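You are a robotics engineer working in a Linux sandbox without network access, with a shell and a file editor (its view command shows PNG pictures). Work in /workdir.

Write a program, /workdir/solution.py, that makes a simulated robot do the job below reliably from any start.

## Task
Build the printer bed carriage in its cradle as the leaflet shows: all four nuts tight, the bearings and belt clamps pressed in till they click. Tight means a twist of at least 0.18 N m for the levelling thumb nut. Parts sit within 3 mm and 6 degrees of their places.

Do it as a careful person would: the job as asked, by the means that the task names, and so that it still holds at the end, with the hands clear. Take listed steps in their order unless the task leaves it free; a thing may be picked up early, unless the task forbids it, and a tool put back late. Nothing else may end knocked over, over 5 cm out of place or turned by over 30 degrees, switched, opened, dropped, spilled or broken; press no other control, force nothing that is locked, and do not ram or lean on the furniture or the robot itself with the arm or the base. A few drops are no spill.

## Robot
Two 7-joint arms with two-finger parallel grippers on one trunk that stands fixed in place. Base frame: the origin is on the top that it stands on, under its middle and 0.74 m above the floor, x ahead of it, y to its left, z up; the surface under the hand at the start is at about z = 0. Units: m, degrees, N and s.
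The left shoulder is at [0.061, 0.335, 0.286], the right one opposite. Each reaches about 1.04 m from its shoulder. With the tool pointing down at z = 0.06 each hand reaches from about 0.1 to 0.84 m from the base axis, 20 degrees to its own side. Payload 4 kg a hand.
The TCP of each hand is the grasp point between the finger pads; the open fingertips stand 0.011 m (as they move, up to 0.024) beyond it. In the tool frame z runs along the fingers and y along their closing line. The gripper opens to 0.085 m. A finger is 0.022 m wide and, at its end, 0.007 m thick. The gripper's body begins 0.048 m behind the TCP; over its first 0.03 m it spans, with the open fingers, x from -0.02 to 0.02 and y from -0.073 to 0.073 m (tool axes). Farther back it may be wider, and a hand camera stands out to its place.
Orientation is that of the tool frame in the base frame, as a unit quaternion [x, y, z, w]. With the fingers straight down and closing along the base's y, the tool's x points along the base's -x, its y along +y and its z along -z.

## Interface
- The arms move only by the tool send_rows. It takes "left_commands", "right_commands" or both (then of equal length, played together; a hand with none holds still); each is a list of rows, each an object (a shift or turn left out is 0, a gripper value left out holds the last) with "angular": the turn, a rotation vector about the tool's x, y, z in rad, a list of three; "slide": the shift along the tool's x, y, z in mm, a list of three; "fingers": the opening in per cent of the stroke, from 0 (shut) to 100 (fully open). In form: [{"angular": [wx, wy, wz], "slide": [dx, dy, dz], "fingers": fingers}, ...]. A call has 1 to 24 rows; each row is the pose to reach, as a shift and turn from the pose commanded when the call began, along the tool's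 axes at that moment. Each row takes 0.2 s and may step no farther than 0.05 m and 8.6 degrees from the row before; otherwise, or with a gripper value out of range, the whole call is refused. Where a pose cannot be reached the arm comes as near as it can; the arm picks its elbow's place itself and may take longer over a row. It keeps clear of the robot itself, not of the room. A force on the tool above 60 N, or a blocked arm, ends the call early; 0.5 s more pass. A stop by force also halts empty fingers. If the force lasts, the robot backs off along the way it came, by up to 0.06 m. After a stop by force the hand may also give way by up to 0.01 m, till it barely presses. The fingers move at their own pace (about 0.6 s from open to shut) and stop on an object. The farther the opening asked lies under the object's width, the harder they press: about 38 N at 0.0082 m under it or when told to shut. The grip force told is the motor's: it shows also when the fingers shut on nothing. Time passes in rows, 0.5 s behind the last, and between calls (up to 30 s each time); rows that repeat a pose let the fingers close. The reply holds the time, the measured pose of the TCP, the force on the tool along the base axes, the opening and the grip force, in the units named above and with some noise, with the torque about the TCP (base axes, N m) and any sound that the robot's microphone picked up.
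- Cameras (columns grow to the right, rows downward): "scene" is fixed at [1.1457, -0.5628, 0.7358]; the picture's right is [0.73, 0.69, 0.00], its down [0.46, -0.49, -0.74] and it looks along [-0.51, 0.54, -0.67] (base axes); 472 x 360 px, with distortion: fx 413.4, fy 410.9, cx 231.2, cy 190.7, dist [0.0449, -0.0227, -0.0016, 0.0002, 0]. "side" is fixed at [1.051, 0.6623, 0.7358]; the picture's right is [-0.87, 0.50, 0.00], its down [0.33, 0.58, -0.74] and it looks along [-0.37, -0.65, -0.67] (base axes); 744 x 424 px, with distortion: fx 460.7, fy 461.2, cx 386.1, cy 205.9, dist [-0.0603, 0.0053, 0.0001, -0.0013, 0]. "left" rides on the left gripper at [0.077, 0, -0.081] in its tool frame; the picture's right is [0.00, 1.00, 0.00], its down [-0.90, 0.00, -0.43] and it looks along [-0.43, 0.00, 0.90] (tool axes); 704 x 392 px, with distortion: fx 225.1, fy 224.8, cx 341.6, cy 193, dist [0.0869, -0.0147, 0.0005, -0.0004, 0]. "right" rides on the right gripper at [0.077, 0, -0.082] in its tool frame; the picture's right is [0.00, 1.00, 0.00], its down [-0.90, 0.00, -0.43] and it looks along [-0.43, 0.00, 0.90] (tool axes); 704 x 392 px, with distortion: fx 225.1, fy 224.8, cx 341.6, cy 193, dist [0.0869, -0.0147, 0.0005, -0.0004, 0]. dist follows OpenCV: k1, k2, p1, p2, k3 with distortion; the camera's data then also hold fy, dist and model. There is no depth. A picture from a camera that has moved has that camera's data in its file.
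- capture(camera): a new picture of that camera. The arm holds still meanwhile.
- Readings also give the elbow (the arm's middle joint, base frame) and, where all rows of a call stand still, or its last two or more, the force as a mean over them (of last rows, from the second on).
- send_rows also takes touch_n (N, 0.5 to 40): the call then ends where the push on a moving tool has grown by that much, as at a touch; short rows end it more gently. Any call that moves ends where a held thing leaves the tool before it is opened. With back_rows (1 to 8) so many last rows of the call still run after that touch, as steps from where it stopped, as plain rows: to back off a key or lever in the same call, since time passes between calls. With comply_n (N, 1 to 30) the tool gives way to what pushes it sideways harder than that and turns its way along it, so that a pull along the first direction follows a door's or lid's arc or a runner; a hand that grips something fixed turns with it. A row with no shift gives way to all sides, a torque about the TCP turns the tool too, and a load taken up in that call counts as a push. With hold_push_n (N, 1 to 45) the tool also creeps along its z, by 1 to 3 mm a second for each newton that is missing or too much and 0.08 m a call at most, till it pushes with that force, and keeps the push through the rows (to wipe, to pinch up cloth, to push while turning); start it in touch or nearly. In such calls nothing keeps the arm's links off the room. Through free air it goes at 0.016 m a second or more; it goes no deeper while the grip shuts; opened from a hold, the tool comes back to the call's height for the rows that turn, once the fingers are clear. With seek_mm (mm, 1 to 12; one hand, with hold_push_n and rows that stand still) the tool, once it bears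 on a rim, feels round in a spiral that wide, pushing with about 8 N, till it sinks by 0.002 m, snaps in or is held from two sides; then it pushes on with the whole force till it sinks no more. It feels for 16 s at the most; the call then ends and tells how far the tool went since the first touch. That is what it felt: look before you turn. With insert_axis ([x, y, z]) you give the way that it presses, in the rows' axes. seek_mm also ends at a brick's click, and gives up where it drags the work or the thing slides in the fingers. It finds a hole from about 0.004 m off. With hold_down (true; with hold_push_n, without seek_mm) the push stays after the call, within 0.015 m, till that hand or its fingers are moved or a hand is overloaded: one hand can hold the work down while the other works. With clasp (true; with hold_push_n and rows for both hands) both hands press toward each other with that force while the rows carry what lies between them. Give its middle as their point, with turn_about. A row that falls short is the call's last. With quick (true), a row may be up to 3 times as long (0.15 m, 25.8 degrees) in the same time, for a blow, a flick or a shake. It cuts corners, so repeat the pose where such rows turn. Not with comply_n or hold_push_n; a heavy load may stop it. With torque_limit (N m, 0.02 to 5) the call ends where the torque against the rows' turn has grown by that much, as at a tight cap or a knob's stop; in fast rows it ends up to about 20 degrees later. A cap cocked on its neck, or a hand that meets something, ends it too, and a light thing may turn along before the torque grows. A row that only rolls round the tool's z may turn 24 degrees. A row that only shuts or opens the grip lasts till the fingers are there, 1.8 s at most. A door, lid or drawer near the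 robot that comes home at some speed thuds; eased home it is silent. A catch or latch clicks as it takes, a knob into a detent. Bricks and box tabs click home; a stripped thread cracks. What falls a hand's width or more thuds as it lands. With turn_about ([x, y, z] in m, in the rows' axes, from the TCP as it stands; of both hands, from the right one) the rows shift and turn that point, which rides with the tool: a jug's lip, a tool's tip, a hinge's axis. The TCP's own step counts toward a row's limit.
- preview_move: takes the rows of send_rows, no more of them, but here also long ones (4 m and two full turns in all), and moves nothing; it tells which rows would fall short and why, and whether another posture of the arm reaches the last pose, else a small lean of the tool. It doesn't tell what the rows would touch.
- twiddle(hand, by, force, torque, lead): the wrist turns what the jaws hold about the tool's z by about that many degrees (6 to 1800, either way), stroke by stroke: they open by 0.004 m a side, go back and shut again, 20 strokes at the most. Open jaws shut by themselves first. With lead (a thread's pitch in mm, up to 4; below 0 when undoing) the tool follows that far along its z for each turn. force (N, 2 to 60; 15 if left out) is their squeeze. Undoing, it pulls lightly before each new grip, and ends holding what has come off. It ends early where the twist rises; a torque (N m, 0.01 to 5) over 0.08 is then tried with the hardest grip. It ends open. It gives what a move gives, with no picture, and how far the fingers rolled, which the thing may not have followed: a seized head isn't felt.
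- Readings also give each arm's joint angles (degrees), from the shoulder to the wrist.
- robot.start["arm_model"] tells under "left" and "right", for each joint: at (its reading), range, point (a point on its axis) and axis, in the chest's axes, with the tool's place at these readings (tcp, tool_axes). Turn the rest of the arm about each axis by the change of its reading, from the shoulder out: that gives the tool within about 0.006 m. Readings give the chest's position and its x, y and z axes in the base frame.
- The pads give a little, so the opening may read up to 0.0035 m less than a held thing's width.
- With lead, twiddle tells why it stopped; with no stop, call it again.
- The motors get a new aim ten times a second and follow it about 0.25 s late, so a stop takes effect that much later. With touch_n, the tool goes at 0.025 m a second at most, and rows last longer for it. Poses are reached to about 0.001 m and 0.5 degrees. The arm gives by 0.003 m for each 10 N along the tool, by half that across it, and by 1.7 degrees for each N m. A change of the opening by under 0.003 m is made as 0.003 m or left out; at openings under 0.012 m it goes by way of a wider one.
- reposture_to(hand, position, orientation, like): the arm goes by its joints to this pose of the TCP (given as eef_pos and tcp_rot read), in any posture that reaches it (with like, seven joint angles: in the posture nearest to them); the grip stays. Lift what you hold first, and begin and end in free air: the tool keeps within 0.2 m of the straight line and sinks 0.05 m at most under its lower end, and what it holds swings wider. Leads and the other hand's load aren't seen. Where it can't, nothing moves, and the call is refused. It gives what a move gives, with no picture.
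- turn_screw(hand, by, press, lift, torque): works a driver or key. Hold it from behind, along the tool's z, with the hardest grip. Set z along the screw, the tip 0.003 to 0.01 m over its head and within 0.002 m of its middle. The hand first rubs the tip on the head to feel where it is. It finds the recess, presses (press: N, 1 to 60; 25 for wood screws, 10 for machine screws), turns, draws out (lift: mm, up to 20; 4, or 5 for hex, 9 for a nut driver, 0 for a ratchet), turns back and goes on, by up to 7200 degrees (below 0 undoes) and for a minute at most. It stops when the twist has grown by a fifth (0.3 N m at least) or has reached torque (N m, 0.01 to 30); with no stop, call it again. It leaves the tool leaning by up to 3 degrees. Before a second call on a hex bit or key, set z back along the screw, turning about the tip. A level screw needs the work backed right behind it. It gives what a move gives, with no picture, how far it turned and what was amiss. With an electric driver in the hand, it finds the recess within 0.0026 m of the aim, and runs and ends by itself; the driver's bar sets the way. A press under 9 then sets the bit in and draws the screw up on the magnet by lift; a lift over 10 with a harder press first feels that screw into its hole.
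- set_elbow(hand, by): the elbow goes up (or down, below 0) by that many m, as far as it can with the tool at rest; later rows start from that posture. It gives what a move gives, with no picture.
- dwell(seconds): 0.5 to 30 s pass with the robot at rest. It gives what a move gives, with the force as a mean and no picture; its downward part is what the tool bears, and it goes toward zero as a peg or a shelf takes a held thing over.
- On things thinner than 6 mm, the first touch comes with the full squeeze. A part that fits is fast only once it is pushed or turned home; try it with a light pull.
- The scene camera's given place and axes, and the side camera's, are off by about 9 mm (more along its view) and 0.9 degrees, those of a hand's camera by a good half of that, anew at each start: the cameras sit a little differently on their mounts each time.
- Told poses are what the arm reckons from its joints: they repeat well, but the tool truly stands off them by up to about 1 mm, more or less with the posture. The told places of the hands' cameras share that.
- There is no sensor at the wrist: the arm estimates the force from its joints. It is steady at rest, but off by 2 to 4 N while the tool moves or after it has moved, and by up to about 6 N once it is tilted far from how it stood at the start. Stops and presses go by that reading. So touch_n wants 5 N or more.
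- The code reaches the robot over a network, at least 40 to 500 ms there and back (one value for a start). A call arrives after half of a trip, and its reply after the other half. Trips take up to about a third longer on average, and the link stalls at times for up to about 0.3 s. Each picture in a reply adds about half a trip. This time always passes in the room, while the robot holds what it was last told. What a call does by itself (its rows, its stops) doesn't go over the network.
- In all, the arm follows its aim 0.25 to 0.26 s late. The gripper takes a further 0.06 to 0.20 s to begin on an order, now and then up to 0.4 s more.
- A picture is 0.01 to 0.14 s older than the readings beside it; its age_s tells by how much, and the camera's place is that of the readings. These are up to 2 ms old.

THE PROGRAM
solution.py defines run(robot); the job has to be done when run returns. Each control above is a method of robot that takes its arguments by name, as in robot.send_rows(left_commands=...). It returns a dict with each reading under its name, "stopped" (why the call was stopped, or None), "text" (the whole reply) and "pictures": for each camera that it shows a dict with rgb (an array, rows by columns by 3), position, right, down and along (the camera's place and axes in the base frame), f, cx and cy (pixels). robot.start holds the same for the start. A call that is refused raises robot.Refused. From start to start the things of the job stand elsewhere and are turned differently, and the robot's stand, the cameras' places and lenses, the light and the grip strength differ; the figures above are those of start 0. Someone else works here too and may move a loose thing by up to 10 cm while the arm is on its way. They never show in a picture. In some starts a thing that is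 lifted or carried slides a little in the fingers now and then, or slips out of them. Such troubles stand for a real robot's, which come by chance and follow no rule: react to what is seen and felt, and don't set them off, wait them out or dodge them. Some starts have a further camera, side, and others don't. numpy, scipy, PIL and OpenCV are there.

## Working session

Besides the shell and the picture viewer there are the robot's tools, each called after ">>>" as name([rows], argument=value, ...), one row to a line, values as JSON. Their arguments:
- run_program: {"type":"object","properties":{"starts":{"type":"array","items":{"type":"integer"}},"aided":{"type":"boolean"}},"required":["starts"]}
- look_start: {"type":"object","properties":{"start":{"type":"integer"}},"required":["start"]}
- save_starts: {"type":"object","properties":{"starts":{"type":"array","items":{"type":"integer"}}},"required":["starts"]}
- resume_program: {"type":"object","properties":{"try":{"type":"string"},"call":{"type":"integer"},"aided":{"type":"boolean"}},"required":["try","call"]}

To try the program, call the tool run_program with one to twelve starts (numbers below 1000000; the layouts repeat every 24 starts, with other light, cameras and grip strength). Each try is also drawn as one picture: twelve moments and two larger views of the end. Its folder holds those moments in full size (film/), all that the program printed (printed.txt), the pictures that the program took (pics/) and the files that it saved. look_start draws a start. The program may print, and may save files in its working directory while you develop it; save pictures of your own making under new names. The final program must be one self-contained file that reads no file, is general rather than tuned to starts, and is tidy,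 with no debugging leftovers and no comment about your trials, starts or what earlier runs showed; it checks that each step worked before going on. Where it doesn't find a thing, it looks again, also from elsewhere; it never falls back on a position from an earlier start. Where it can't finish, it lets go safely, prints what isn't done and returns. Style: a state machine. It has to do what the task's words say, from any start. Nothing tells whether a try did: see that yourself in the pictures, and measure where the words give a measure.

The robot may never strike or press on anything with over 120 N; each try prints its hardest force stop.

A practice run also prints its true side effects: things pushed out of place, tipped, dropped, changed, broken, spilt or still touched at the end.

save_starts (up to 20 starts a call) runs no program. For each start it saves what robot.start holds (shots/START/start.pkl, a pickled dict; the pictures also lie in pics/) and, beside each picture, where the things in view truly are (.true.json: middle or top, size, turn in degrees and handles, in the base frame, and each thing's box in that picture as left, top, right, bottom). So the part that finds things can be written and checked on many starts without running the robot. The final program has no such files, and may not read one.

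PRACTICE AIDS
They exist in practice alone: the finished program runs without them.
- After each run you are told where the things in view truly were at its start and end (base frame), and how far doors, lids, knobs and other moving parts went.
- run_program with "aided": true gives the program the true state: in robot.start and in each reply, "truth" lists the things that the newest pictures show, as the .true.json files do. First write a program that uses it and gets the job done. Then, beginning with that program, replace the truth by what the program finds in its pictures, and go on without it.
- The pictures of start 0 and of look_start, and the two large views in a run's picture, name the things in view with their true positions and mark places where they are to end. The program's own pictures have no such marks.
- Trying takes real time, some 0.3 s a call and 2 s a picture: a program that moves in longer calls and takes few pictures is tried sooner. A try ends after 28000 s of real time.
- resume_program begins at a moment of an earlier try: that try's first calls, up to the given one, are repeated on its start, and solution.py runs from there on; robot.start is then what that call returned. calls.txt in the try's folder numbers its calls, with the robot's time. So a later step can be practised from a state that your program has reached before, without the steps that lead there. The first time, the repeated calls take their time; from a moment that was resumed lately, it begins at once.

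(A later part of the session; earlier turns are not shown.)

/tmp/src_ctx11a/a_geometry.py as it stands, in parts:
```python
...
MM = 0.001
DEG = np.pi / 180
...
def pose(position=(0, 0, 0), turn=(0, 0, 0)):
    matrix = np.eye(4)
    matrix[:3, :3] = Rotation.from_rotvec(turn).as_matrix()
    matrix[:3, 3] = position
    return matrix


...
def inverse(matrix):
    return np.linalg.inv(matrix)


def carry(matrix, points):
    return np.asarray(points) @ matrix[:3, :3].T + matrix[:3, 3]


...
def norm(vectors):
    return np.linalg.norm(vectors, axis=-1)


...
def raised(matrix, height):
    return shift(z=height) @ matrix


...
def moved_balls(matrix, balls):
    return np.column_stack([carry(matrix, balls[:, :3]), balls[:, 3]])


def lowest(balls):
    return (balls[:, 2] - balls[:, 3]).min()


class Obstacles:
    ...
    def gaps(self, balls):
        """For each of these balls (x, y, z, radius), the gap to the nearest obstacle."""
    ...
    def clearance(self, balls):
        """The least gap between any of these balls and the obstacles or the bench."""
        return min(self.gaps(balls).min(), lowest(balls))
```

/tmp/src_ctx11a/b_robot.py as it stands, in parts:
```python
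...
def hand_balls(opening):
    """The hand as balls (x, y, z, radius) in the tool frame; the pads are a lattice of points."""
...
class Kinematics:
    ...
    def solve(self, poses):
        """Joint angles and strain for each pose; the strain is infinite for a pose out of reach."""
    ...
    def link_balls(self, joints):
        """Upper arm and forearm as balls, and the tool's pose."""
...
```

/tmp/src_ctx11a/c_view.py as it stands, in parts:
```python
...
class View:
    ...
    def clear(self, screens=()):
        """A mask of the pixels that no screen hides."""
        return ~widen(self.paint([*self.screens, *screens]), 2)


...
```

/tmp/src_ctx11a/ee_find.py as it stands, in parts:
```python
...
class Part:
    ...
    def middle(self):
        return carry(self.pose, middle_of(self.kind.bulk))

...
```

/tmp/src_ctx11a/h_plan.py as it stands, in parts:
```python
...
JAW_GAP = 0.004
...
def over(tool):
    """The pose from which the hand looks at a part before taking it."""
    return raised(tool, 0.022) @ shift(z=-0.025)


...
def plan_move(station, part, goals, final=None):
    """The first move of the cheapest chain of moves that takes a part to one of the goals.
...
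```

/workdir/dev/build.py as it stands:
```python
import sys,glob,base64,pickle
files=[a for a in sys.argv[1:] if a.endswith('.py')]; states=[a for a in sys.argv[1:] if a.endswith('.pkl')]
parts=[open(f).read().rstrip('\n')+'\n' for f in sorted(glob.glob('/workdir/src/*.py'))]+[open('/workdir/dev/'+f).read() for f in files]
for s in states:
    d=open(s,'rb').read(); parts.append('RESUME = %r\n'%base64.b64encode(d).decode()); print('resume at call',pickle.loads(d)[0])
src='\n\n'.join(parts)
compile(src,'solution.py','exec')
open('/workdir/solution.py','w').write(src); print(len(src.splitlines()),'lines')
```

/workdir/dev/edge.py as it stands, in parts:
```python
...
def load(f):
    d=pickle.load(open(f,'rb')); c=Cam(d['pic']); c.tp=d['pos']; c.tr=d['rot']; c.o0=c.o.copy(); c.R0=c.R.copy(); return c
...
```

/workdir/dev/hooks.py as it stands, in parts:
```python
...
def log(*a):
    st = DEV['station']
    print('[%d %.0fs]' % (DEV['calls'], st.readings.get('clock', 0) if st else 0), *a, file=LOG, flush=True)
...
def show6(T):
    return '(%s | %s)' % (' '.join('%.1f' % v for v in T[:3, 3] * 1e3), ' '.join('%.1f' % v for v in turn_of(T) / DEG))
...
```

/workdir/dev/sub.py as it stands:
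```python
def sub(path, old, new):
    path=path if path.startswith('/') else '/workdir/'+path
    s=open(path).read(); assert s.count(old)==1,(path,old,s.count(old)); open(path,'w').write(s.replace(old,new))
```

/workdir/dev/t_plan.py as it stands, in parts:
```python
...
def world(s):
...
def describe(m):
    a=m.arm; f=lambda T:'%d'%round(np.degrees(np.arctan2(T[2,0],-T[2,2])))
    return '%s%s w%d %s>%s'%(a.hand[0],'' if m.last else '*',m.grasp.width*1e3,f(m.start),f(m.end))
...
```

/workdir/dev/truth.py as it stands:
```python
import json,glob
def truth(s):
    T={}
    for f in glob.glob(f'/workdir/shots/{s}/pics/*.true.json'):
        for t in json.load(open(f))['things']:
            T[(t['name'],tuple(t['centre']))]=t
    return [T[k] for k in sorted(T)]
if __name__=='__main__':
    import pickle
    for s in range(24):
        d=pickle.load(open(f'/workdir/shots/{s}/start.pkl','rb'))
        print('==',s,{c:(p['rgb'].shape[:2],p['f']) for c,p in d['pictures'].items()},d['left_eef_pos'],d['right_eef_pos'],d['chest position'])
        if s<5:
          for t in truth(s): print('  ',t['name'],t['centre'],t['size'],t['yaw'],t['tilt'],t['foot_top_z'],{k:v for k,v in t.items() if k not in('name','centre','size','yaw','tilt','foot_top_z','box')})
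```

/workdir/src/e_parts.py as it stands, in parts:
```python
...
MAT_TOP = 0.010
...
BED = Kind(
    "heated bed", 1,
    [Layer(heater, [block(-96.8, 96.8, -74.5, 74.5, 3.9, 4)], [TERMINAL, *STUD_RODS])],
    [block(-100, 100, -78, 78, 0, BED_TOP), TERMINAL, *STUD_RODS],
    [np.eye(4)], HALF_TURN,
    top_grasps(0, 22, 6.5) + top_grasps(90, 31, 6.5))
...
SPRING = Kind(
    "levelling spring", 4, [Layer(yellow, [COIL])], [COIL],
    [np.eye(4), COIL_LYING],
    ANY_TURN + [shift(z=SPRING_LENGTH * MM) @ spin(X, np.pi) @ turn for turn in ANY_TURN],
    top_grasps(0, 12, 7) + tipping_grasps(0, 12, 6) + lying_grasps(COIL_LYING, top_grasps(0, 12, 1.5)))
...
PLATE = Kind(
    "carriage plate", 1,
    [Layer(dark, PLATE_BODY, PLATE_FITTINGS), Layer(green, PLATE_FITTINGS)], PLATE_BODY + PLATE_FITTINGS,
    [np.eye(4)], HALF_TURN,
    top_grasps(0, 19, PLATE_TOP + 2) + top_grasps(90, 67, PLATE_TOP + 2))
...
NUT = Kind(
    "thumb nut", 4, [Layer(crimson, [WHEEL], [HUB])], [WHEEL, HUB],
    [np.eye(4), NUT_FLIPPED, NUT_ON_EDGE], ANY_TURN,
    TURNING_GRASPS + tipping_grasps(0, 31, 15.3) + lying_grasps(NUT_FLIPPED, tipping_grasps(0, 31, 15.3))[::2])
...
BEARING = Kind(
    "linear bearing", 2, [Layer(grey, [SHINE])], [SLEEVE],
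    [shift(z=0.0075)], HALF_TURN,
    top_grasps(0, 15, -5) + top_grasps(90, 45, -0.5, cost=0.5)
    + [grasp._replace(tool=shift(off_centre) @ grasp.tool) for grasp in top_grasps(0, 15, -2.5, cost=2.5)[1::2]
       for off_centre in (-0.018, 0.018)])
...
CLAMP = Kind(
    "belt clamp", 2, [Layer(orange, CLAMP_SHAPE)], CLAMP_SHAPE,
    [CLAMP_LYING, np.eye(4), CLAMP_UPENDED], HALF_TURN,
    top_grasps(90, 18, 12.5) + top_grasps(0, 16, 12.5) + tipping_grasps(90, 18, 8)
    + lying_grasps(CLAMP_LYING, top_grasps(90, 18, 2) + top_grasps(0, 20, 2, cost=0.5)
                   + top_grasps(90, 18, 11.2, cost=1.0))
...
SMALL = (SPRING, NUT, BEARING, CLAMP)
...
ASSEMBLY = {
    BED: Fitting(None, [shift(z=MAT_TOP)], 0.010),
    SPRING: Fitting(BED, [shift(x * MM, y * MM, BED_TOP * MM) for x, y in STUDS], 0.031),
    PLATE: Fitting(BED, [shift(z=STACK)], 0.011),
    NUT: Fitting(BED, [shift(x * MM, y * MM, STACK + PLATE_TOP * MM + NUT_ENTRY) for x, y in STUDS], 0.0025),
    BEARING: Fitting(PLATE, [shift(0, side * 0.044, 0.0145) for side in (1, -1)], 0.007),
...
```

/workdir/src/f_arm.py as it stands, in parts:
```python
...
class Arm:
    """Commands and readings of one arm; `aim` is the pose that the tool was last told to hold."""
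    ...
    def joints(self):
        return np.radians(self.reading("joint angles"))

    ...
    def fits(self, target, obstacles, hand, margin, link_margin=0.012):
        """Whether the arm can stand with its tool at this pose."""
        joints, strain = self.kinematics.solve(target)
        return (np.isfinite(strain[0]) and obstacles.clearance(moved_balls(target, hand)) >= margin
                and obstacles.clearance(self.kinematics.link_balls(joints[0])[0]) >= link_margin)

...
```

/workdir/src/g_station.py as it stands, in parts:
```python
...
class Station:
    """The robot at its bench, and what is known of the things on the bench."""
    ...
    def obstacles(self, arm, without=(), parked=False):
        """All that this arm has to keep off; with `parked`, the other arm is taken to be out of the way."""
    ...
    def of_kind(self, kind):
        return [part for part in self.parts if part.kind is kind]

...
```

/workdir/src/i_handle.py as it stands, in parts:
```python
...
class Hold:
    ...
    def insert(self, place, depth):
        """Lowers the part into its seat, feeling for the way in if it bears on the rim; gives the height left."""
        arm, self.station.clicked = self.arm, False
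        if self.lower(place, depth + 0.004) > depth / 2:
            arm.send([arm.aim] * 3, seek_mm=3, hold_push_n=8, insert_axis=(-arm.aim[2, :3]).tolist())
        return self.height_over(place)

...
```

```bash
cd /workdir && cat src/h_plan.py; cat dev/t_plan.py | head -60
```

```text
# ---------------------------------------------------------------- planning how a part gets to its place

JAW_GAP = 0.004
Move = namedtuple("Move", "arm grasp start end last")


def over(tool):
    """The pose from which the hand looks at a part before taking it."""
    return raised(tool, 0.022) @ shift(z=-0.025)


def free_spots(station, part):
    """Some well spread places on the bare bench where a part can be set down and taken anew."""
    grid = carry(station.bench, [(x, y, 0.01) for x in np.arange(-0.28, 0.11, 0.02)
                                 for y in np.arange(-0.42, 0.43, 0.02)])
    radius = norm(np.vstack(part.kind.bulk) - middle_of(part.kind.bulk)).max()
    room = station.obstacles(None, [part], parked=True)
    gaps = room.gaps(np.column_stack([grid, np.full(len(grid), radius)]))
    stretch = sum(np.abs(norm(grid[:, :2] - arm.kinematics.shoulder[:2]) - 0.48) for arm in station.working)
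    spots = []
    for index in np.argsort(0.1 * stretch - np.minimum(gaps, 0.08)):
        if gaps[index] > 0.022 and all(norm(grid[index] - spot) > 0.11 for spot in spots):
            spots.append(grid[index])
    return [shift(*spot[:2]) for spot in spots[:6]]


def stages(station, part):
    """The ways in which a part can be set down on the bare bench."""
    kind = part.kind
    return [spot @ spin(Z, yaw) @ rest for spot in free_spots(station, part) for rest in kind.rests
            for yaw in np.arange(0, 360, 360 if len(kind.symmetries) > 4 and abs(rest[2, 2]) > 0.9 else 20) * DEG]


def cheapest_chain(costs, goal_count):
    """The links (place, hold, turn) on the cheapest way from the first place to one of the goals that follow it.

    In the graph of the search, each place of the part is joined to each hold that works there.
    """
    place_count, hold_count, _ = costs.shape
    graph = np.zeros((place_count + hold_count,) * 2)
    graph[:place_count, place_count:] = np.nan_to_num(costs.min(2), posinf=0)
    totals, before = dijkstra(graph, directed=False, indices=0, return_predecessors=True)
    chain = [1 + int(np.argmin(totals[1:1 + goal_count]))]
    if np.isinf(totals[chain[0]]):
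        return []
    while chain[0] != 0:
        chain.insert(0, before[chain[0]])
    links = [(min(pair), max(pair) - place_count) for pair in zip(chain, chain[1:])]
    return [(*link, int(costs[link].argmin())) for link in links]


def plan_move(station, part, goals, final=None):
    """The first move of the cheapest chain of moves that takes a part to one of the goals.

    Between moves the part is set down on a free spot, in any way that it can lie. A hold is an arm and a grasp;
    if a `final` hold is given, only that one may be used at the goals.
    """
    kind = part.kind
    places = np.array([part.pose, *goals, *stages(station, part)])
    holds = list(product(station.working, kind.grasps))
    rooms = {arm: station.obstacles(arm, [part], parked=True) for arm in station.working}
    hands = [np.vstack([hand_balls(grasp.width + gap) for gap in (0, 2 * JAW_GAP)]) for _, grasp in holds]

    tools = places[:, None, None] @ np.array(kind.symmetries) @ np.array([grasp.tool for _, grasp in holds])[:, None]
    costs = np.full(tools.shape[:3], np.inf)
    for index, (arm, grasp) in enumerate(holds):
        heights = tools[:, index, :, 2] @ np.column_stack([hands[index][:, :3], np.ones(len(hands[index]))]).T
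        above = (heights - hands[index][:, 3]).min(-1) > 0.5 * MM
        if final is not None and not (arm is final.arm and grasp is final.grasp):
            above[1:1 + len(goals)] = False
        if above.any():
            strains = [arm.kinematics.solve(raised(tools[:, index][above], lift))[1] for lift in (0.0, 0.04)]
            costs[:, index][above] = 0.7 + grasp.cost + station.failed_holds[arm, id(grasp)] + np.maximum(*strains)

    def surcharge(place, hold, turn):
        """Infinite where the hand has no room, and a little where it has to be taken from a tight spot."""
        arm, tool, hand = holds[hold][0], tools[place, hold, turn], hands[hold]
        if not all(arm.fits(step, rooms[arm], hand, 0.5 * MM) for step in (tool, raised(tool, 0.012), over(tool))):
            return np.inf
        return float(place == 0 and rooms[arm].gaps(moved_balls(raised(tool, 0.002), hand)).min() < 0.0025)

    checked = set()
    for _ in range(900):
        links = cheapest_chain(costs, len(goals))
        if not links:
            break
        if checked.issuperset(links):
            return Move(*holds[links[0][1]], tools[links[0]], tools[links[1]], last=len(links) == 2)
        for link in links:
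            while link not in checked and np.isfinite(costs[link]):
                costs[link] += surcharge(*link)
                checked.add(link)
                link = (*link[:2], int(costs[link[:2]].argmin()))
    raise Trouble(f"no hand can take the {kind.name} to its place")


Swing = namedtuple("Swing", "arm grasp yaw span")


def plan_swing(station, place):
    """How a hand can turn a nut at this place: clockwise from `yaw` through `span`.

    Far studs are out of reach for an upright hand, so the hand leans and swings round the stud on a cone.
    """
    choices = []
    for arm, grasp in product(station.working, TURNING_GRASPS):
        tools = np.array([place @ turn @ grasp.tool for turn in ANY_TURN])
        strains = np.maximum(*(arm.kinematics.solve(raised(tools, lift))[1] for lift in (0.0, 0.04)))
        for first, steps in product(range(len(tools)), (4, 6, 8)):
            sweep = np.arange(first, first - steps - 1, -1)
            choices.append((strains[sweep].max() + 3 * grasp.cost + 5 / steps, arm, grasp, tools[sweep]))
    rooms = {arm: station.obstacles(arm, [nut for nut in station.of_kind(NUT) if apart(nut.pose, place) < 0.01],
                                    parked=True) for arm in station.working}
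    for cost, arm, grasp, tools in sorted(choices, key=lambda choice: choice[0]):
        hand = hand_balls(grasp.width + 2 * JAW_GAP)
        if np.isfinite(cost) and all(arm.fits(tool, rooms[arm], hand, MM) for tool in (*tools, over(tools[0]))):
            return Swing(arm, grasp, yaw_of(tools[0] @ inverse(grasp.tool)), (len(tools) - 1) * 15 * DEG)
    raise Trouble("no hand can turn a nut there")
from load import *
NAME={'heated bed':BED,'levelling spring':SPRING,'levelling thumb nut':NUT,'belt clamp':CLAMP,'carriage plate':PLATE,'bearing rest':REST,'linear bearing':BEARING}
cr=pickle.load(open('cradles.pkl','rb'))
def world(s):
    d=pickle.load(open(f'/workdir/shots/{s}/start.pkl','rb'))
    class R: start=d
    st=Station(R); st.set_cradle(shift(*cr[s][:2])@spin(Z,90*DEG))
    st.working=[a for a in st.arms if norm(a.kinematics.shoulder[:2]-st.cradle[:2,3])<0.88]
    for t in truth(s):
        if t['name']=='leaflet':
            a=np.radians(t['yaw']-90); st.leaflet=shift(*t['centre'][:2])@spin(Z,a)@shift(0.0965-0.005)
        elif t['name'] in NAME:
            k=NAME[t['name']]; P=spin(Z,t['yaw']*DEG)@k.rests[0]; c=carry(P,middle_of(k.bulk))
            st.parts.append(Part(k,shift(*(t['centre'][:2]-c[:2]),t['foot_top_z'][0] if k is BEARING else 0)@P))
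    return st
def describe(m):
    a=m.arm; f=lambda T:'%d'%round(np.degrees(np.arctan2(T[2,0],-T[2,2])))
    return '%s%s w%d %s>%s'%(a.hand[0],'' if m.last else '*',m.grasp.width*1e3,f(m.start),f(m.end))
def do(st,part,goals,arms,o):
    for _ in range(4):
        try: m=plan_move(st,part,goals,arms)
        except Trouble as e: o.append('FAIL'); part.pose=goals[0]; return 0
        o.append(describe(m)); part.pose=m.end@inverse(m.start)@part.pose
        if m.goal is not None: part.fitted=True; return m.goal
    o.append('LOOP'); return 0
if __name__=='__main__':
  for k in (BED,PLATE):
    room=Obstacles(); room.add(np.eye(4),k.bulk); room.add_balls(np.array([[9,9,9,0.]]))
    print(k.name,[round(room.clearance(moved_balls(g.tool,hand_balls(g.width+2*JAW_GAP)))*1e3,1) for g in k.grasps])
  for s in (map(int,sys.argv[1:]) if sys.argv[1:] else range(24)):
    st=world(s); o=[]; t0=time.time()
    for b in st.of_kind(BEARING):
        if covers(st.cradle,[BOARD],b.middle,0.02):
            o.append('OUT'); do(st,b,[sp@spin(Z,y)@BEARING.rests[0] for sp in free_spots(st,b) for y in (0,1.57)],st.working,o)
    B=raised(st.cradle,MAT_TOP); o.append('BED'); do(st,st.of_kind(BED)[0],[B],st.working,o)
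    o.append('SPR'); goals=[B@shift(x*MM,y*MM,BED_TOP*MM) for x,y in STUDS]
    for p in st.of_kind(SPRING): goals.pop(do(st,p,goals,st.working,o))
    P=raised(B,0.024); o.append('PLA'); do(st,st.of_kind(PLATE)[0],[P],st.working,o)
    o.append('NUT'); goals=[B@shift(x*MM,y*MM,STUD_TOP*MM) for x,y in STUDS]
    for g in sorted(goals,key=lambda g:g[1,3]):
        arm=st.nearest_arm(g[:3,3]); p=min([p for p in st.of_kind(NUT) if not p.fitted],key=lambda p:norm(p.middle-arm.kinematics.shoulder))
        do(st,p,[g],[arm],o); p.pose=raised(g,-0.006); p.fitted=True
    o.append('BEA'); goals=[P@shift(0,y*MM,14.5*MM) for y in(44,-44)]
    for p in st.of_kind(BEARING): goals.pop(do(st,p,goals,st.working,o))
    o.append('CLA'); goals=[P@shift(x*MM,0,4*MM) for x in(23,-23)]
    for p in st.of_kind(CLAMP): goals.pop(do(st,p,goals,st.working,o))
    print(s,' | '.join(o),'%.0fs'%(time.time()-t0),flush=True)
```

```bash
cd /workdir/dev && cat > /tmp/a.py <<'E'
from t_plan import *
st=world(8)
B=raised(st.cradle,MAT_TOP)
bed=st.of_kind(BED)[0]; bed.pose=B; bed.fitted=bed.fast=True
for k in (SPRING,PLATE,NUT,BEARING):
    base=st.of_kind(ASSEMBLY[k].base)[0]
    for p,s in zip(st.of_kind(k),ASSEMBLY[k].seats): p.pose=base.pose@s; p.fitted=p.fast=True
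part=max(st.of_kind(CLAMP),key=lambda p:p.middle[0]); print(part.middle, st.cradle[:3,3])
for arm in st.working:
    room=st.obstacles(arm,[part],parked=True)
    for gi,g in enumerate(CLAMP.grasps):
        for sym in CLAMP.symmetries:
            T=part.pose@sym@g.tool
            hand=np.vstack([hand_balls(g.width+gap) for gap in (0,2*JAW_GAP)])
            if lowest(moved_balls(T,hand))<0.0005: continue
            s=[arm.kinematics.solve(x)[1][0] for x in (T,raised(T,0.012),raised(T,0.04),over(T))]
            c=[room.clearance(moved_balls(x,hand))*1e3 for x in (T,over(T))]
            if np.isfinite(s[0]) and c[0]>-3: print(arm.hand,gi,'w%.0f'%(g.width*1e3),'cost %.2f'%g.cost,'lean %.0f'%np.degrees(np.arctan2(T[2,0],-T[2,2])),np.round(s,1),np.round(c,1),np.degrees(arm.kinematics.solve(T)[0][0]).round())
E
PYTHONPATH=.:$PYTHONPATH python3 /tmp/a.py
```

```text
[0.753 0.14  0.008] [0.643 0.019 0.   ]
left 45 w18 cost 0.35 lean -22 [0.4 0.4 0.5 0.5] [-2.3 13.8] [25. 73.  0. 35. 24. 73. 86.]
left 47 w18 cost 0.16 lean -15 [0.6 0.6 0.8 0.8] [-1.8 16.8] [22. 73.  0. 33. 16. 74. 92.]
left 49 w18 cost 0.04 lean -7 [0.9 1.  1.2 1.3] [-2.9 19.7] [19. 74.  0. 29.  8. 76. 98.]
left 50 w18 cost 0.00 lean 0 [1.7 1.8 2.3 2.4] [-3. 22.] [ 15.  76.   0.  23.  -0.  81. -77.]
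left 51 w18 cost 0.00 lean 0 [1.7 1.8 2.3 2.4] [-3. 22.] [ 15.  76.   0.  23.   0.  81. 103.]
left 52 w18 cost 0.01 lean 7 [0.9 1.  1.2 1.3] [-2.9 19.7] [ 19.  74.   0.  29.   8.  76. -82.]
left 54 w18 cost 0.05 lean 15 [0.6 0.6 0.8 0.8] [-1.8 16.8] [ 22.  73.   0.  33.  16.  74. -88.]
left 56 w18 cost 0.12 lean 22 [0.4 0.4 0.5 0.5] [-0.8 13.8] [ 25.  73.   0.  35.  24.  73. -94.]
left 58 w18 cost 0.22 lean 30 [0.3 0.3 0.4 0.4] [-2.9 10.4] [  28.   74.    0.   35.   31.   73. -100.]
left 74 w20 cost 0.50 lean 0 [1.7 1.8 2.3 2.4] [-3.  13.9] [15. 76.  0. 23. -0. 81. 13.]
left 93 w18 cost 1.35 lean -22 [0.4 0.4 0.6 0.6] [ 1.3 17.2] [25. 72.  0. 35. 23. 74. 86.]
left 95 w18 cost 1.16 lean -15 [0.6 0.6 0.8 0.8] [ 1.2 19.2] [22. 72.  0. 32. 15. 74. 92.]
left 97 w18 cost 1.04 lean -7 [1.  1.1 1.4 1.4] [ 1.2 20.7] [19. 73.  0. 29.  8. 77. 98.]
left 98 w18 cost 1.00 lean 0 [1.8 1.9 2.5 2.7] [ 1.2 22.3] [ 15.  76.   0.  23.  -0.  82. -77.]
left 99 w18 cost 1.00 lean 0 [1.8 1.9 2.5 2.7] [ 1.2 22.3] [ 15.  76.   0.  23.   0.  82. 103.]
left 100 w18 cost 1.01 lean 7 [1.  1.1 1.4 1.4] [ 1.2 20.7] [ 19.  73.   0.  29.   8.  77. -82.]
left 102 w18 cost 1.05 lean 15 [0.6 0.6 0.8 0.8] [ 1.2 19.2] [ 22.  72.   0.  32.  15.  74. -88.]
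left 104 w18 cost 1.12 lean 22 [0.4 0.4 0.6 0.6] [ 1.3 17.2] [ 25.  72.   0.  35.  23.  74. -94.]
left 106 w18 cost 1.22 lean 30 [0.3 0.4 0.4 0.5] [-1.8 14.9] [  28.   73.    0.   35.   31.   74. -100.]
right 58 w18 cost 0.22 lean 30 [0.3 0.3 0.3 0.1] [-2.9 10.4] [ 28.  74.  -0.  36. -23.  47.  46.]
right 106 w18 cost 1.22 lean 30 [0.3 0.3 0.4 0.1] [-1.8 14.9] [ 28.  73.  -0.  36. -22.  47.  46.]
```

```bash
cd /workdir/dev && cat >> /tmp/a.py <<'E'
import load
_c=load.cheapest_chain; N=[0]; LAST=[]
def cc(costs,n):
    N[0]+=1; r=_c(costs,n); LAST.append(r); return r
load.cheapest_chain=cc
pl=st.of_kind(PLATE)[0]
for part in st.of_kind(CLAMP):
    N[0]=0; LAST.clear()
    try: m=plan_move(st,part,[pl.pose@s for s in ASSEMBLY[CLAMP].seats]); print(part.middle,describe(m),N)
    except Trouble as e: print(part.middle,e,N,LAST[-3:])
E
PYTHONPATH=.:$PYTHONPATH python3 /tmp/a.py | tail -2; python3 t_sim.py -v 8 | cut -c1-1500 | tail -2
```

```text
[0.4   0.107 0.008] r* w18 50>-40 [50]
[0.753 0.14  0.008] no hand can take the belt clamp to its place [72] [[(np.int32(0), np.int32(175), 0), (np.int32(59), np.int32(175), 0), (np.int32(59), np.int32(163), 0), (np.int32(33), np.int32(163), 0), (np.int32(33), np.int32(17), 0), (1, np.int32(17), 1)], [(np.int32(0), np.int32(86), 0), (np.int32(178), np.int32(86), 0), (np.int32(178), np.int32(27), 0), (np.int32(146), np.int32(27), 0), (np.int32(146), np.int32(17), 0), (1, np.int32(17), 1)], []]
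    be:r w31 7>7 | sp:l w12 0>0 | sp:r w12 0>0 | sp:r w12 7>7 | sp:l w12 7>7 | pl:l w67 0>0 | nu:r w31 15>15 | nu:l w31 0>0 | nu:l w31 7>7 | nu:l w31 0>0 | be:r w15 0>0 | press r lean 0 | be:l w45 15>15 | press l lean 8 | cl:r* w18 50>-40 | cl:l w16 0>0 | press l lean 0
    peaks be38 sp54 sp62 sp54 sp54 pl64 nu65 nu60 nu64 nu60 nu60 nu60 nu69 nu60 be73 be67 cl47 cl75
```

```bash
cd /workdir && for s in 8 32 56 80 104 128 152 176; do for f in runs/0[23]*_start$s/log.txt; do [ -f $f ] && echo $f $(grep -E "PLAN belt clamp.*from \[ ?7[0-9][0-9]" $f | cut -c1-120); done; done; cd dev; cat >> /tmp/a.py <<'E'
part=max(st.of_kind(CLAMP),key=lambda p:p.middle[0])
for arm in st.working:
    room=st.obstacles(arm,[part],parked=True)
    for gi in range(90,110):
        g=CLAMP.grasps[gi]
        for sym in CLAMP.symmetries:
            T=part.pose@sym@g.tool
            hand=np.vstack([hand_balls(g.width+gap) for gap in (0,2*JAW_GAP)])
            if lowest(moved_balls(T,hand))<0.0005: continue
            j,s=arm.kinematics.solve(T)
            if np.isfinite(s[0]): print(arm.hand,gi,'lean %.0f'%np.degrees(np.arctan2(T[2,0],-T[2,2])),'hand %.1f'%(room.clearance(moved_balls(T,hand))*1e3),'links',[round(room.clearance(arm.kinematics.link_balls(arm.kinematics.solve(x)[0][0])[0])*1e3,1) for x in (T,over(T))])
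print(show6(st.leaflet))
E
PYTHONPATH=.:$PYTHONPATH python3 /tmp/a.py | tail -16; grep -n "class Obstacles" -A45 ../src/a_geometry.py
```

```text
runs/020_start8/log.txt [875 2182s] PLAN belt clamp left w18 lean -15 -15 from [751.17 137.26 37.68] to [542.63 275.91 37.68] goal None cost 7
runs/027_start80/log.txt [928 2371s] PLAN belt clamp left w20 lean 7 7 from [751.51 140.16 36.81] to [538.76 279.65 36.81] goal None cost 10.2 [1044 2639s] PLAN belt clamp right w18 lean 30 30 from [750.15 134.67 37.89] to [522.39 234.08 37.89] goal None cost 9
runs/029_start128/log.txt [130 289s] PLAN belt clamp right w18 lean 37 38 from [749.18 132.51 37.3 ] to [583.33 192.11 37.3 ] goal None cost 7.3
runs/030_start152/log.txt
runs/031_start152/log.txt
runs/033_start176/log.txt [892 1882s] PLAN belt clamp left w20 lean 7 7 from [751.76 141.05 36.81] to [538.79 279.43 36.81] last False 1.4s [1012 2107s] PLAN belt clamp right w18 lean 30 30 from [750.94 134.27 37.89] to [522.48 233.83 37.89] last False 1.8s
[0.753 0.14  0.008] no hand can take the belt clamp to its place [72] [[(np.int32(0), np.int32(175), 0), (np.int32(59), np.int32(175), 0), (np.int32(59), np.int32(163), 0), (np.int32(33), np.int32(163), 0), (np.int32(33), np.int32(17), 0), (1, np.int32(17), 1)], [(np.int32(0), np.int32(86), 0), (np.int32(178), np.int32(86), 0), (np.int32(178), np.int32(27), 0), (np.int32(146), np.int32(27), 0), (np.int32(146), np.int32(17), 0), (1, np.int32(17), 1)], []]
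left 91 lean -30 hand -8.4 links [np.float64(-4.8), np.float64(0.8)]
left 93 lean -22 hand 1.3 links [np.float64(-0.3), np.float64(5.0)]
left 95 lean -15 hand 1.2 links [np.float64(2.7), np.float64(7.5)]
left 97 lean -7 hand 1.2 links [np.float64(4.3), np.float64(8.4)]
left 98 lean 0 hand 1.2 links [np.float64(4.1), np.float64(7.0)]
left 99 lean 0 hand 1.2 links [np.float64(4.1), np.float64(7.0)]
left 100 lean 7 hand 1.2 links [np.float64(4.3), np.float64(8.4)]
left 102 lean 15 hand 1.2 links [np.float64(2.7), np.float64(7.5)]
left 104 lean 22 hand 1.3 links [np.float64(-0.3), np.float64(5.0)]
left 106 lean 30 hand -1.8 links [np.float64(-4.8), np.float64(0.8)]
left 108 lean 38 hand -6.8 links [np.float64(-10.7), np.float64(-4.9)]
right 91 lean -30 hand -8.4 links [np.float64(47.1), np.float64(61.0)]
right 106 lean 30 hand -1.8 links [np.float64(47.1), np.float64(61.0)]
right 108 lean 38 hand -6.8 links [np.float64(58.9), np.float64(69.0)]
(341.4 49.2 0.0 | 0.0 0.0 2.0)
125:class Obstacles:
126-    """Boxes and balls that the arm has to keep off."""
127-
128-    def __init__(self):
129-        self.frames, self.halves = [], []
130-        self.balls = np.zeros((0, 4))
131-
132-    def add(self, place, solids):
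133-        for solid in solids:
134-            low, high = solid.min(0), solid.max(0)
135-            self.frames.append(inverse(place @ pose((low + high) / 2))[:3])
136-            self.halves.append((high - low) / 2)
137-
138-    def add_balls(self, balls):
139-        self.balls = np.vstack([self.balls, balls])
140-
141-    def gaps(self, balls):
142-        """For each of these balls (x, y, z, radius), the gap to the nearest obstacle."""
143-        centres = balls[:, :3]
144-        frames = np.array(self.frames)
145-        beyond = np.abs(centres @ frames[:, :, :3].transpose(0, 2, 1) + frames[:, None, :, 3])
146-        beyond -= np.array(self.halves)[:, None]
147-        to_boxes = norm(np.maximum(beyond, 0)) + np.minimum(beyond.max(-1), 0)
148-        to_balls = norm(centres - self.balls[:, None, :3]) - self.balls[:, 3:]
149-        return np.vstack([to_boxes, to_balls]).min(0) - balls[:, 3]
150-
151-    def clearance(self, balls):
152-        """The least gap between any of these balls and the obstacles or the bench."""
153-        return min(self.gaps(balls).min(), lowest(balls))
```

```bash
cd /workdir/dev && cat > /tmp/a.py <<'E'
from t_plan import *
rows=[]
for s in range(24):
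    st=world(s)
    for p in st.parts:
        if p.kind in SMALL:
            c=carry(inverse(st.cradle),p.middle); d=np.abs(c[:2])-(0.121,0.099); d=np.linalg.norm(np.maximum(d,0))+min(d.max(),0)
            if 0<d<0.035: rows.append((round(d*1e3),s,p.kind.name,np.round(p.middle[:2]*1e3)))
for r in sorted(rows,key=lambda r:r[:2]): print(r)
E
PYTHONPATH=.:$PYTHONPATH python3 /tmp/a.py; grep -n "def covers" -A8 ../src/a_geometry.py
```

```text
(7, 10, 'levelling spring', array([ 803., -190.]))
(8, 3, 'levelling spring', array([584.,  35.]))
(8, 11, 'belt clamp', array([578., 103.]))
(8, 17, 'levelling spring', array([ 528., -205.]))
(10, 7, 'belt clamp', array([ 411., -572.]))
(10, 11, 'levelling spring', array([753., -58.]))
(10, 23, 'belt clamp', array([529., -50.]))
(11, 8, 'belt clamp', array([753., 140.]))
(11, 9, 'belt clamp', array([663., 211.]))
(11, 17, 'levelling spring', array([ 586., -266.]))
(15, 11, 'belt clamp', array([571.,  38.]))
(15, 23, 'belt clamp', array([654., 105.]))
(16, 0, 'levelling spring', array([575., 116.]))
(16, 3, 'levelling spring', array([ 747., -162.]))
(16, 3, 'thumb nut', array([806.,   2.]))
(16, 18, 'levelling spring', array([624.,  47.]))
(16, 20, 'belt clamp', array([525.,  15.]))
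(17, 3, 'linear bearing', array([ 575., -121.]))
(17, 16, 'levelling spring', array([752., -45.]))
(17, 23, 'levelling spring', array([ 531., -166.]))
(18, 2, 'belt clamp', array([714., 209.]))
(18, 13, 'belt clamp', array([ 573., -104.]))
(18, 15, 'levelling spring', array([ 671., -123.]))
(19, 2, 'levelling spring', array([523., -14.]))
(19, 23, 'levelling spring', array([756.,  78.]))
(20, 8, 'thumb nut', array([524., -38.]))
(21, 20, 'levelling spring', array([ 735., -175.]))
(22, 1, 'thumb nut', array([ 604., -142.]))
(22, 21, 'thumb nut', array([631., 163.]))
(23, 12, 'levelling spring', array([573.,  -2.]))
(24, 6, 'thumb nut', array([771., 171.]))
(24, 18, 'thumb nut', array([616.,  -1.]))
(26, 0, 'belt clamp', array([565., -25.]))
(26, 12, 'belt clamp', array([570., 198.]))
(26, 19, 'thumb nut', array([567.,  47.]))
(27, 5, 'levelling spring', array([ 616., -180.]))
(27, 6, 'levelling spring', array([826.,  19.]))
(28, 8, 'thumb nut', array([516., 126.]))
(28, 22, 'belt clamp', array([510., -26.]))
(30, 12, 'linear bearing', array([566.,  33.]))
(30, 14, 'levelling spring', array([558.,  72.]))
(31, 2, 'thumb nut', array([663., 222.]))
(31, 15, 'levelling spring', array([ 745., -136.]))
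(33, 15, 'thumb nut', array([568., 120.]))
(34, 13, 'belt clamp', array([557.,  18.]))
(34, 13, 'levelling spring', array([ 823., -115.]))
104:def covers(place, solids, point, margin=0.0):
105-    """Whether a point lies over or under the outline box of some solids."""
106-    corners, local = np.vstack(solids)[:, :2], carry(inverse(place), point)[:2]
107-    return bool((local >= corners.min(0) - margin).all() and (local <= corners.max(0) + margin).all())
108-
109-
110-def balls_of(solids):
111-    """Points all over the outline boxes of some solids, as balls of no size."""
112-    points = [np.array(list(product(*(np.linspace(low, high, int((high - low) / 0.014) + 2)
```

```bash
cd /workdir && cat > /tmp/e.py <<'E'
import sys; sys.path.insert(0,'/workdir/dev')
from sub import sub
sub('src/h_plan.py','''        """Infinite where the hand has no room, and a little where it has to be taken from a tight spot."""
        arm, tool, hand = holds[hold][0], tools[place, hold, turn], hands[hold]
        if not all(arm.fits(step, rooms[arm], hand, 0.5 * MM) for step in (tool, raised(tool, 0.012), over(tool))):
            return np.inf
        return float(place == 0 and rooms[arm].gaps(moved_balls(raised(tool, 0.002), hand)).min() < 0.0025)
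''','''        """Infinite where there is no room. Only where the part lies now may the room be tight, at a price."""
        arm, tool, hand = holds[hold][0], tools[place, hold, turn], hands[hold]
        steps = (tool, raised(tool, 0.012), over(tool))
        if all(arm.fits(step, rooms[arm], hand, 0.5 * MM) for step in steps):
            return float(place == 0 and rooms[arm].gaps(moved_balls(raised(tool, 0.002), hand)).min() < 0.0025)
        if place == 0 and all(arm.fits(step, rooms[arm], hand, 0.5 * MM, link_margin=0.0) for step in steps):
            return 4.0
        return np.inf
''')
E
python3 /tmp/e.py; dev/all.sh; dev/all.sh j1 2>&1 | tail -8; grep -A1 '^8 ' /tmp/s1.txt | cut -c1-600
```

```text
0:21/18 1:22/17 2:23/19 3:23/18 4:21/16 5:22/17 6:23/20 7:26/17 8:21/20 9:23/22 10:22/20 11:22/21 12:23/19 13:22/16 14:21/16 15:22/17 16:23/17 17:20/16 18:21/19 19:22/19 20:22/21 21:23/21 22:22/21 23:23/22 
0:21/19 1:21/19 2:22/20 3:22/21 4:21/20 5:22/20 6:22/20 7:26/17 8:21/20 9:23/21 10:22/20 11:22/21 12:22/19 13:22/20 14:22/20 15:23/21 16:23/21 17:21/20 18:21/19 19:21/19 20:22/20 21:22/21 22:22/21 23:22/20 
8 moves 21 t 1925 cpu 20 The bed carriage is built. 
    be:r w31 7>7 | sp:l w12 0>0 | sp:r w12 0>0 | sp:r w12 7>7 | sp:l w12 7>7 | pl:l w67 0>0 | nu:r w31 15>15 | nu:l w31 0>0 | nu:l w31 7>7 | nu:l w31 0>0 | be:l w15 0>0 | press l lean 0 | be:l w45 15>15 | press l lean 8 | cl:l* w18 -15>-15 | cl:r* w18 60>-30 | cl:l w16 0>0 | press l lean 0 | cl:r* w18 50>-40 | cl:r w18 0>0 | press r lean 0
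```

```bash
cd /workdir && cat >> dev/hooks.py <<'E'
_take_posture = Arm.take_posture
def _dev_take_posture(self, target, steps=1):
    log('POSTURE j3 %.0f steps %d' % (self.joints[2] / DEG, steps)); _take_posture(self, target, steps)
Arm.take_posture = _dev_take_posture
_dev_call2 = Station.call
def _dev_call3(self, name, **a):
    r = _dev_call2(self, name, **a)
    if name == 'reposture_to': log('  like j3 %.0f got %.0f off %.1f' % (a['like'][2], r[a['hand'] + '_joint angles'][2], norm(np.array(r[a['hand'] + '_eef_pos']) - a['position']) * 1e3))
    return r
Station.call = _dev_call3
E
python3 dev/build.py hooks.py x_job.py
```

```text
2168 lines
```

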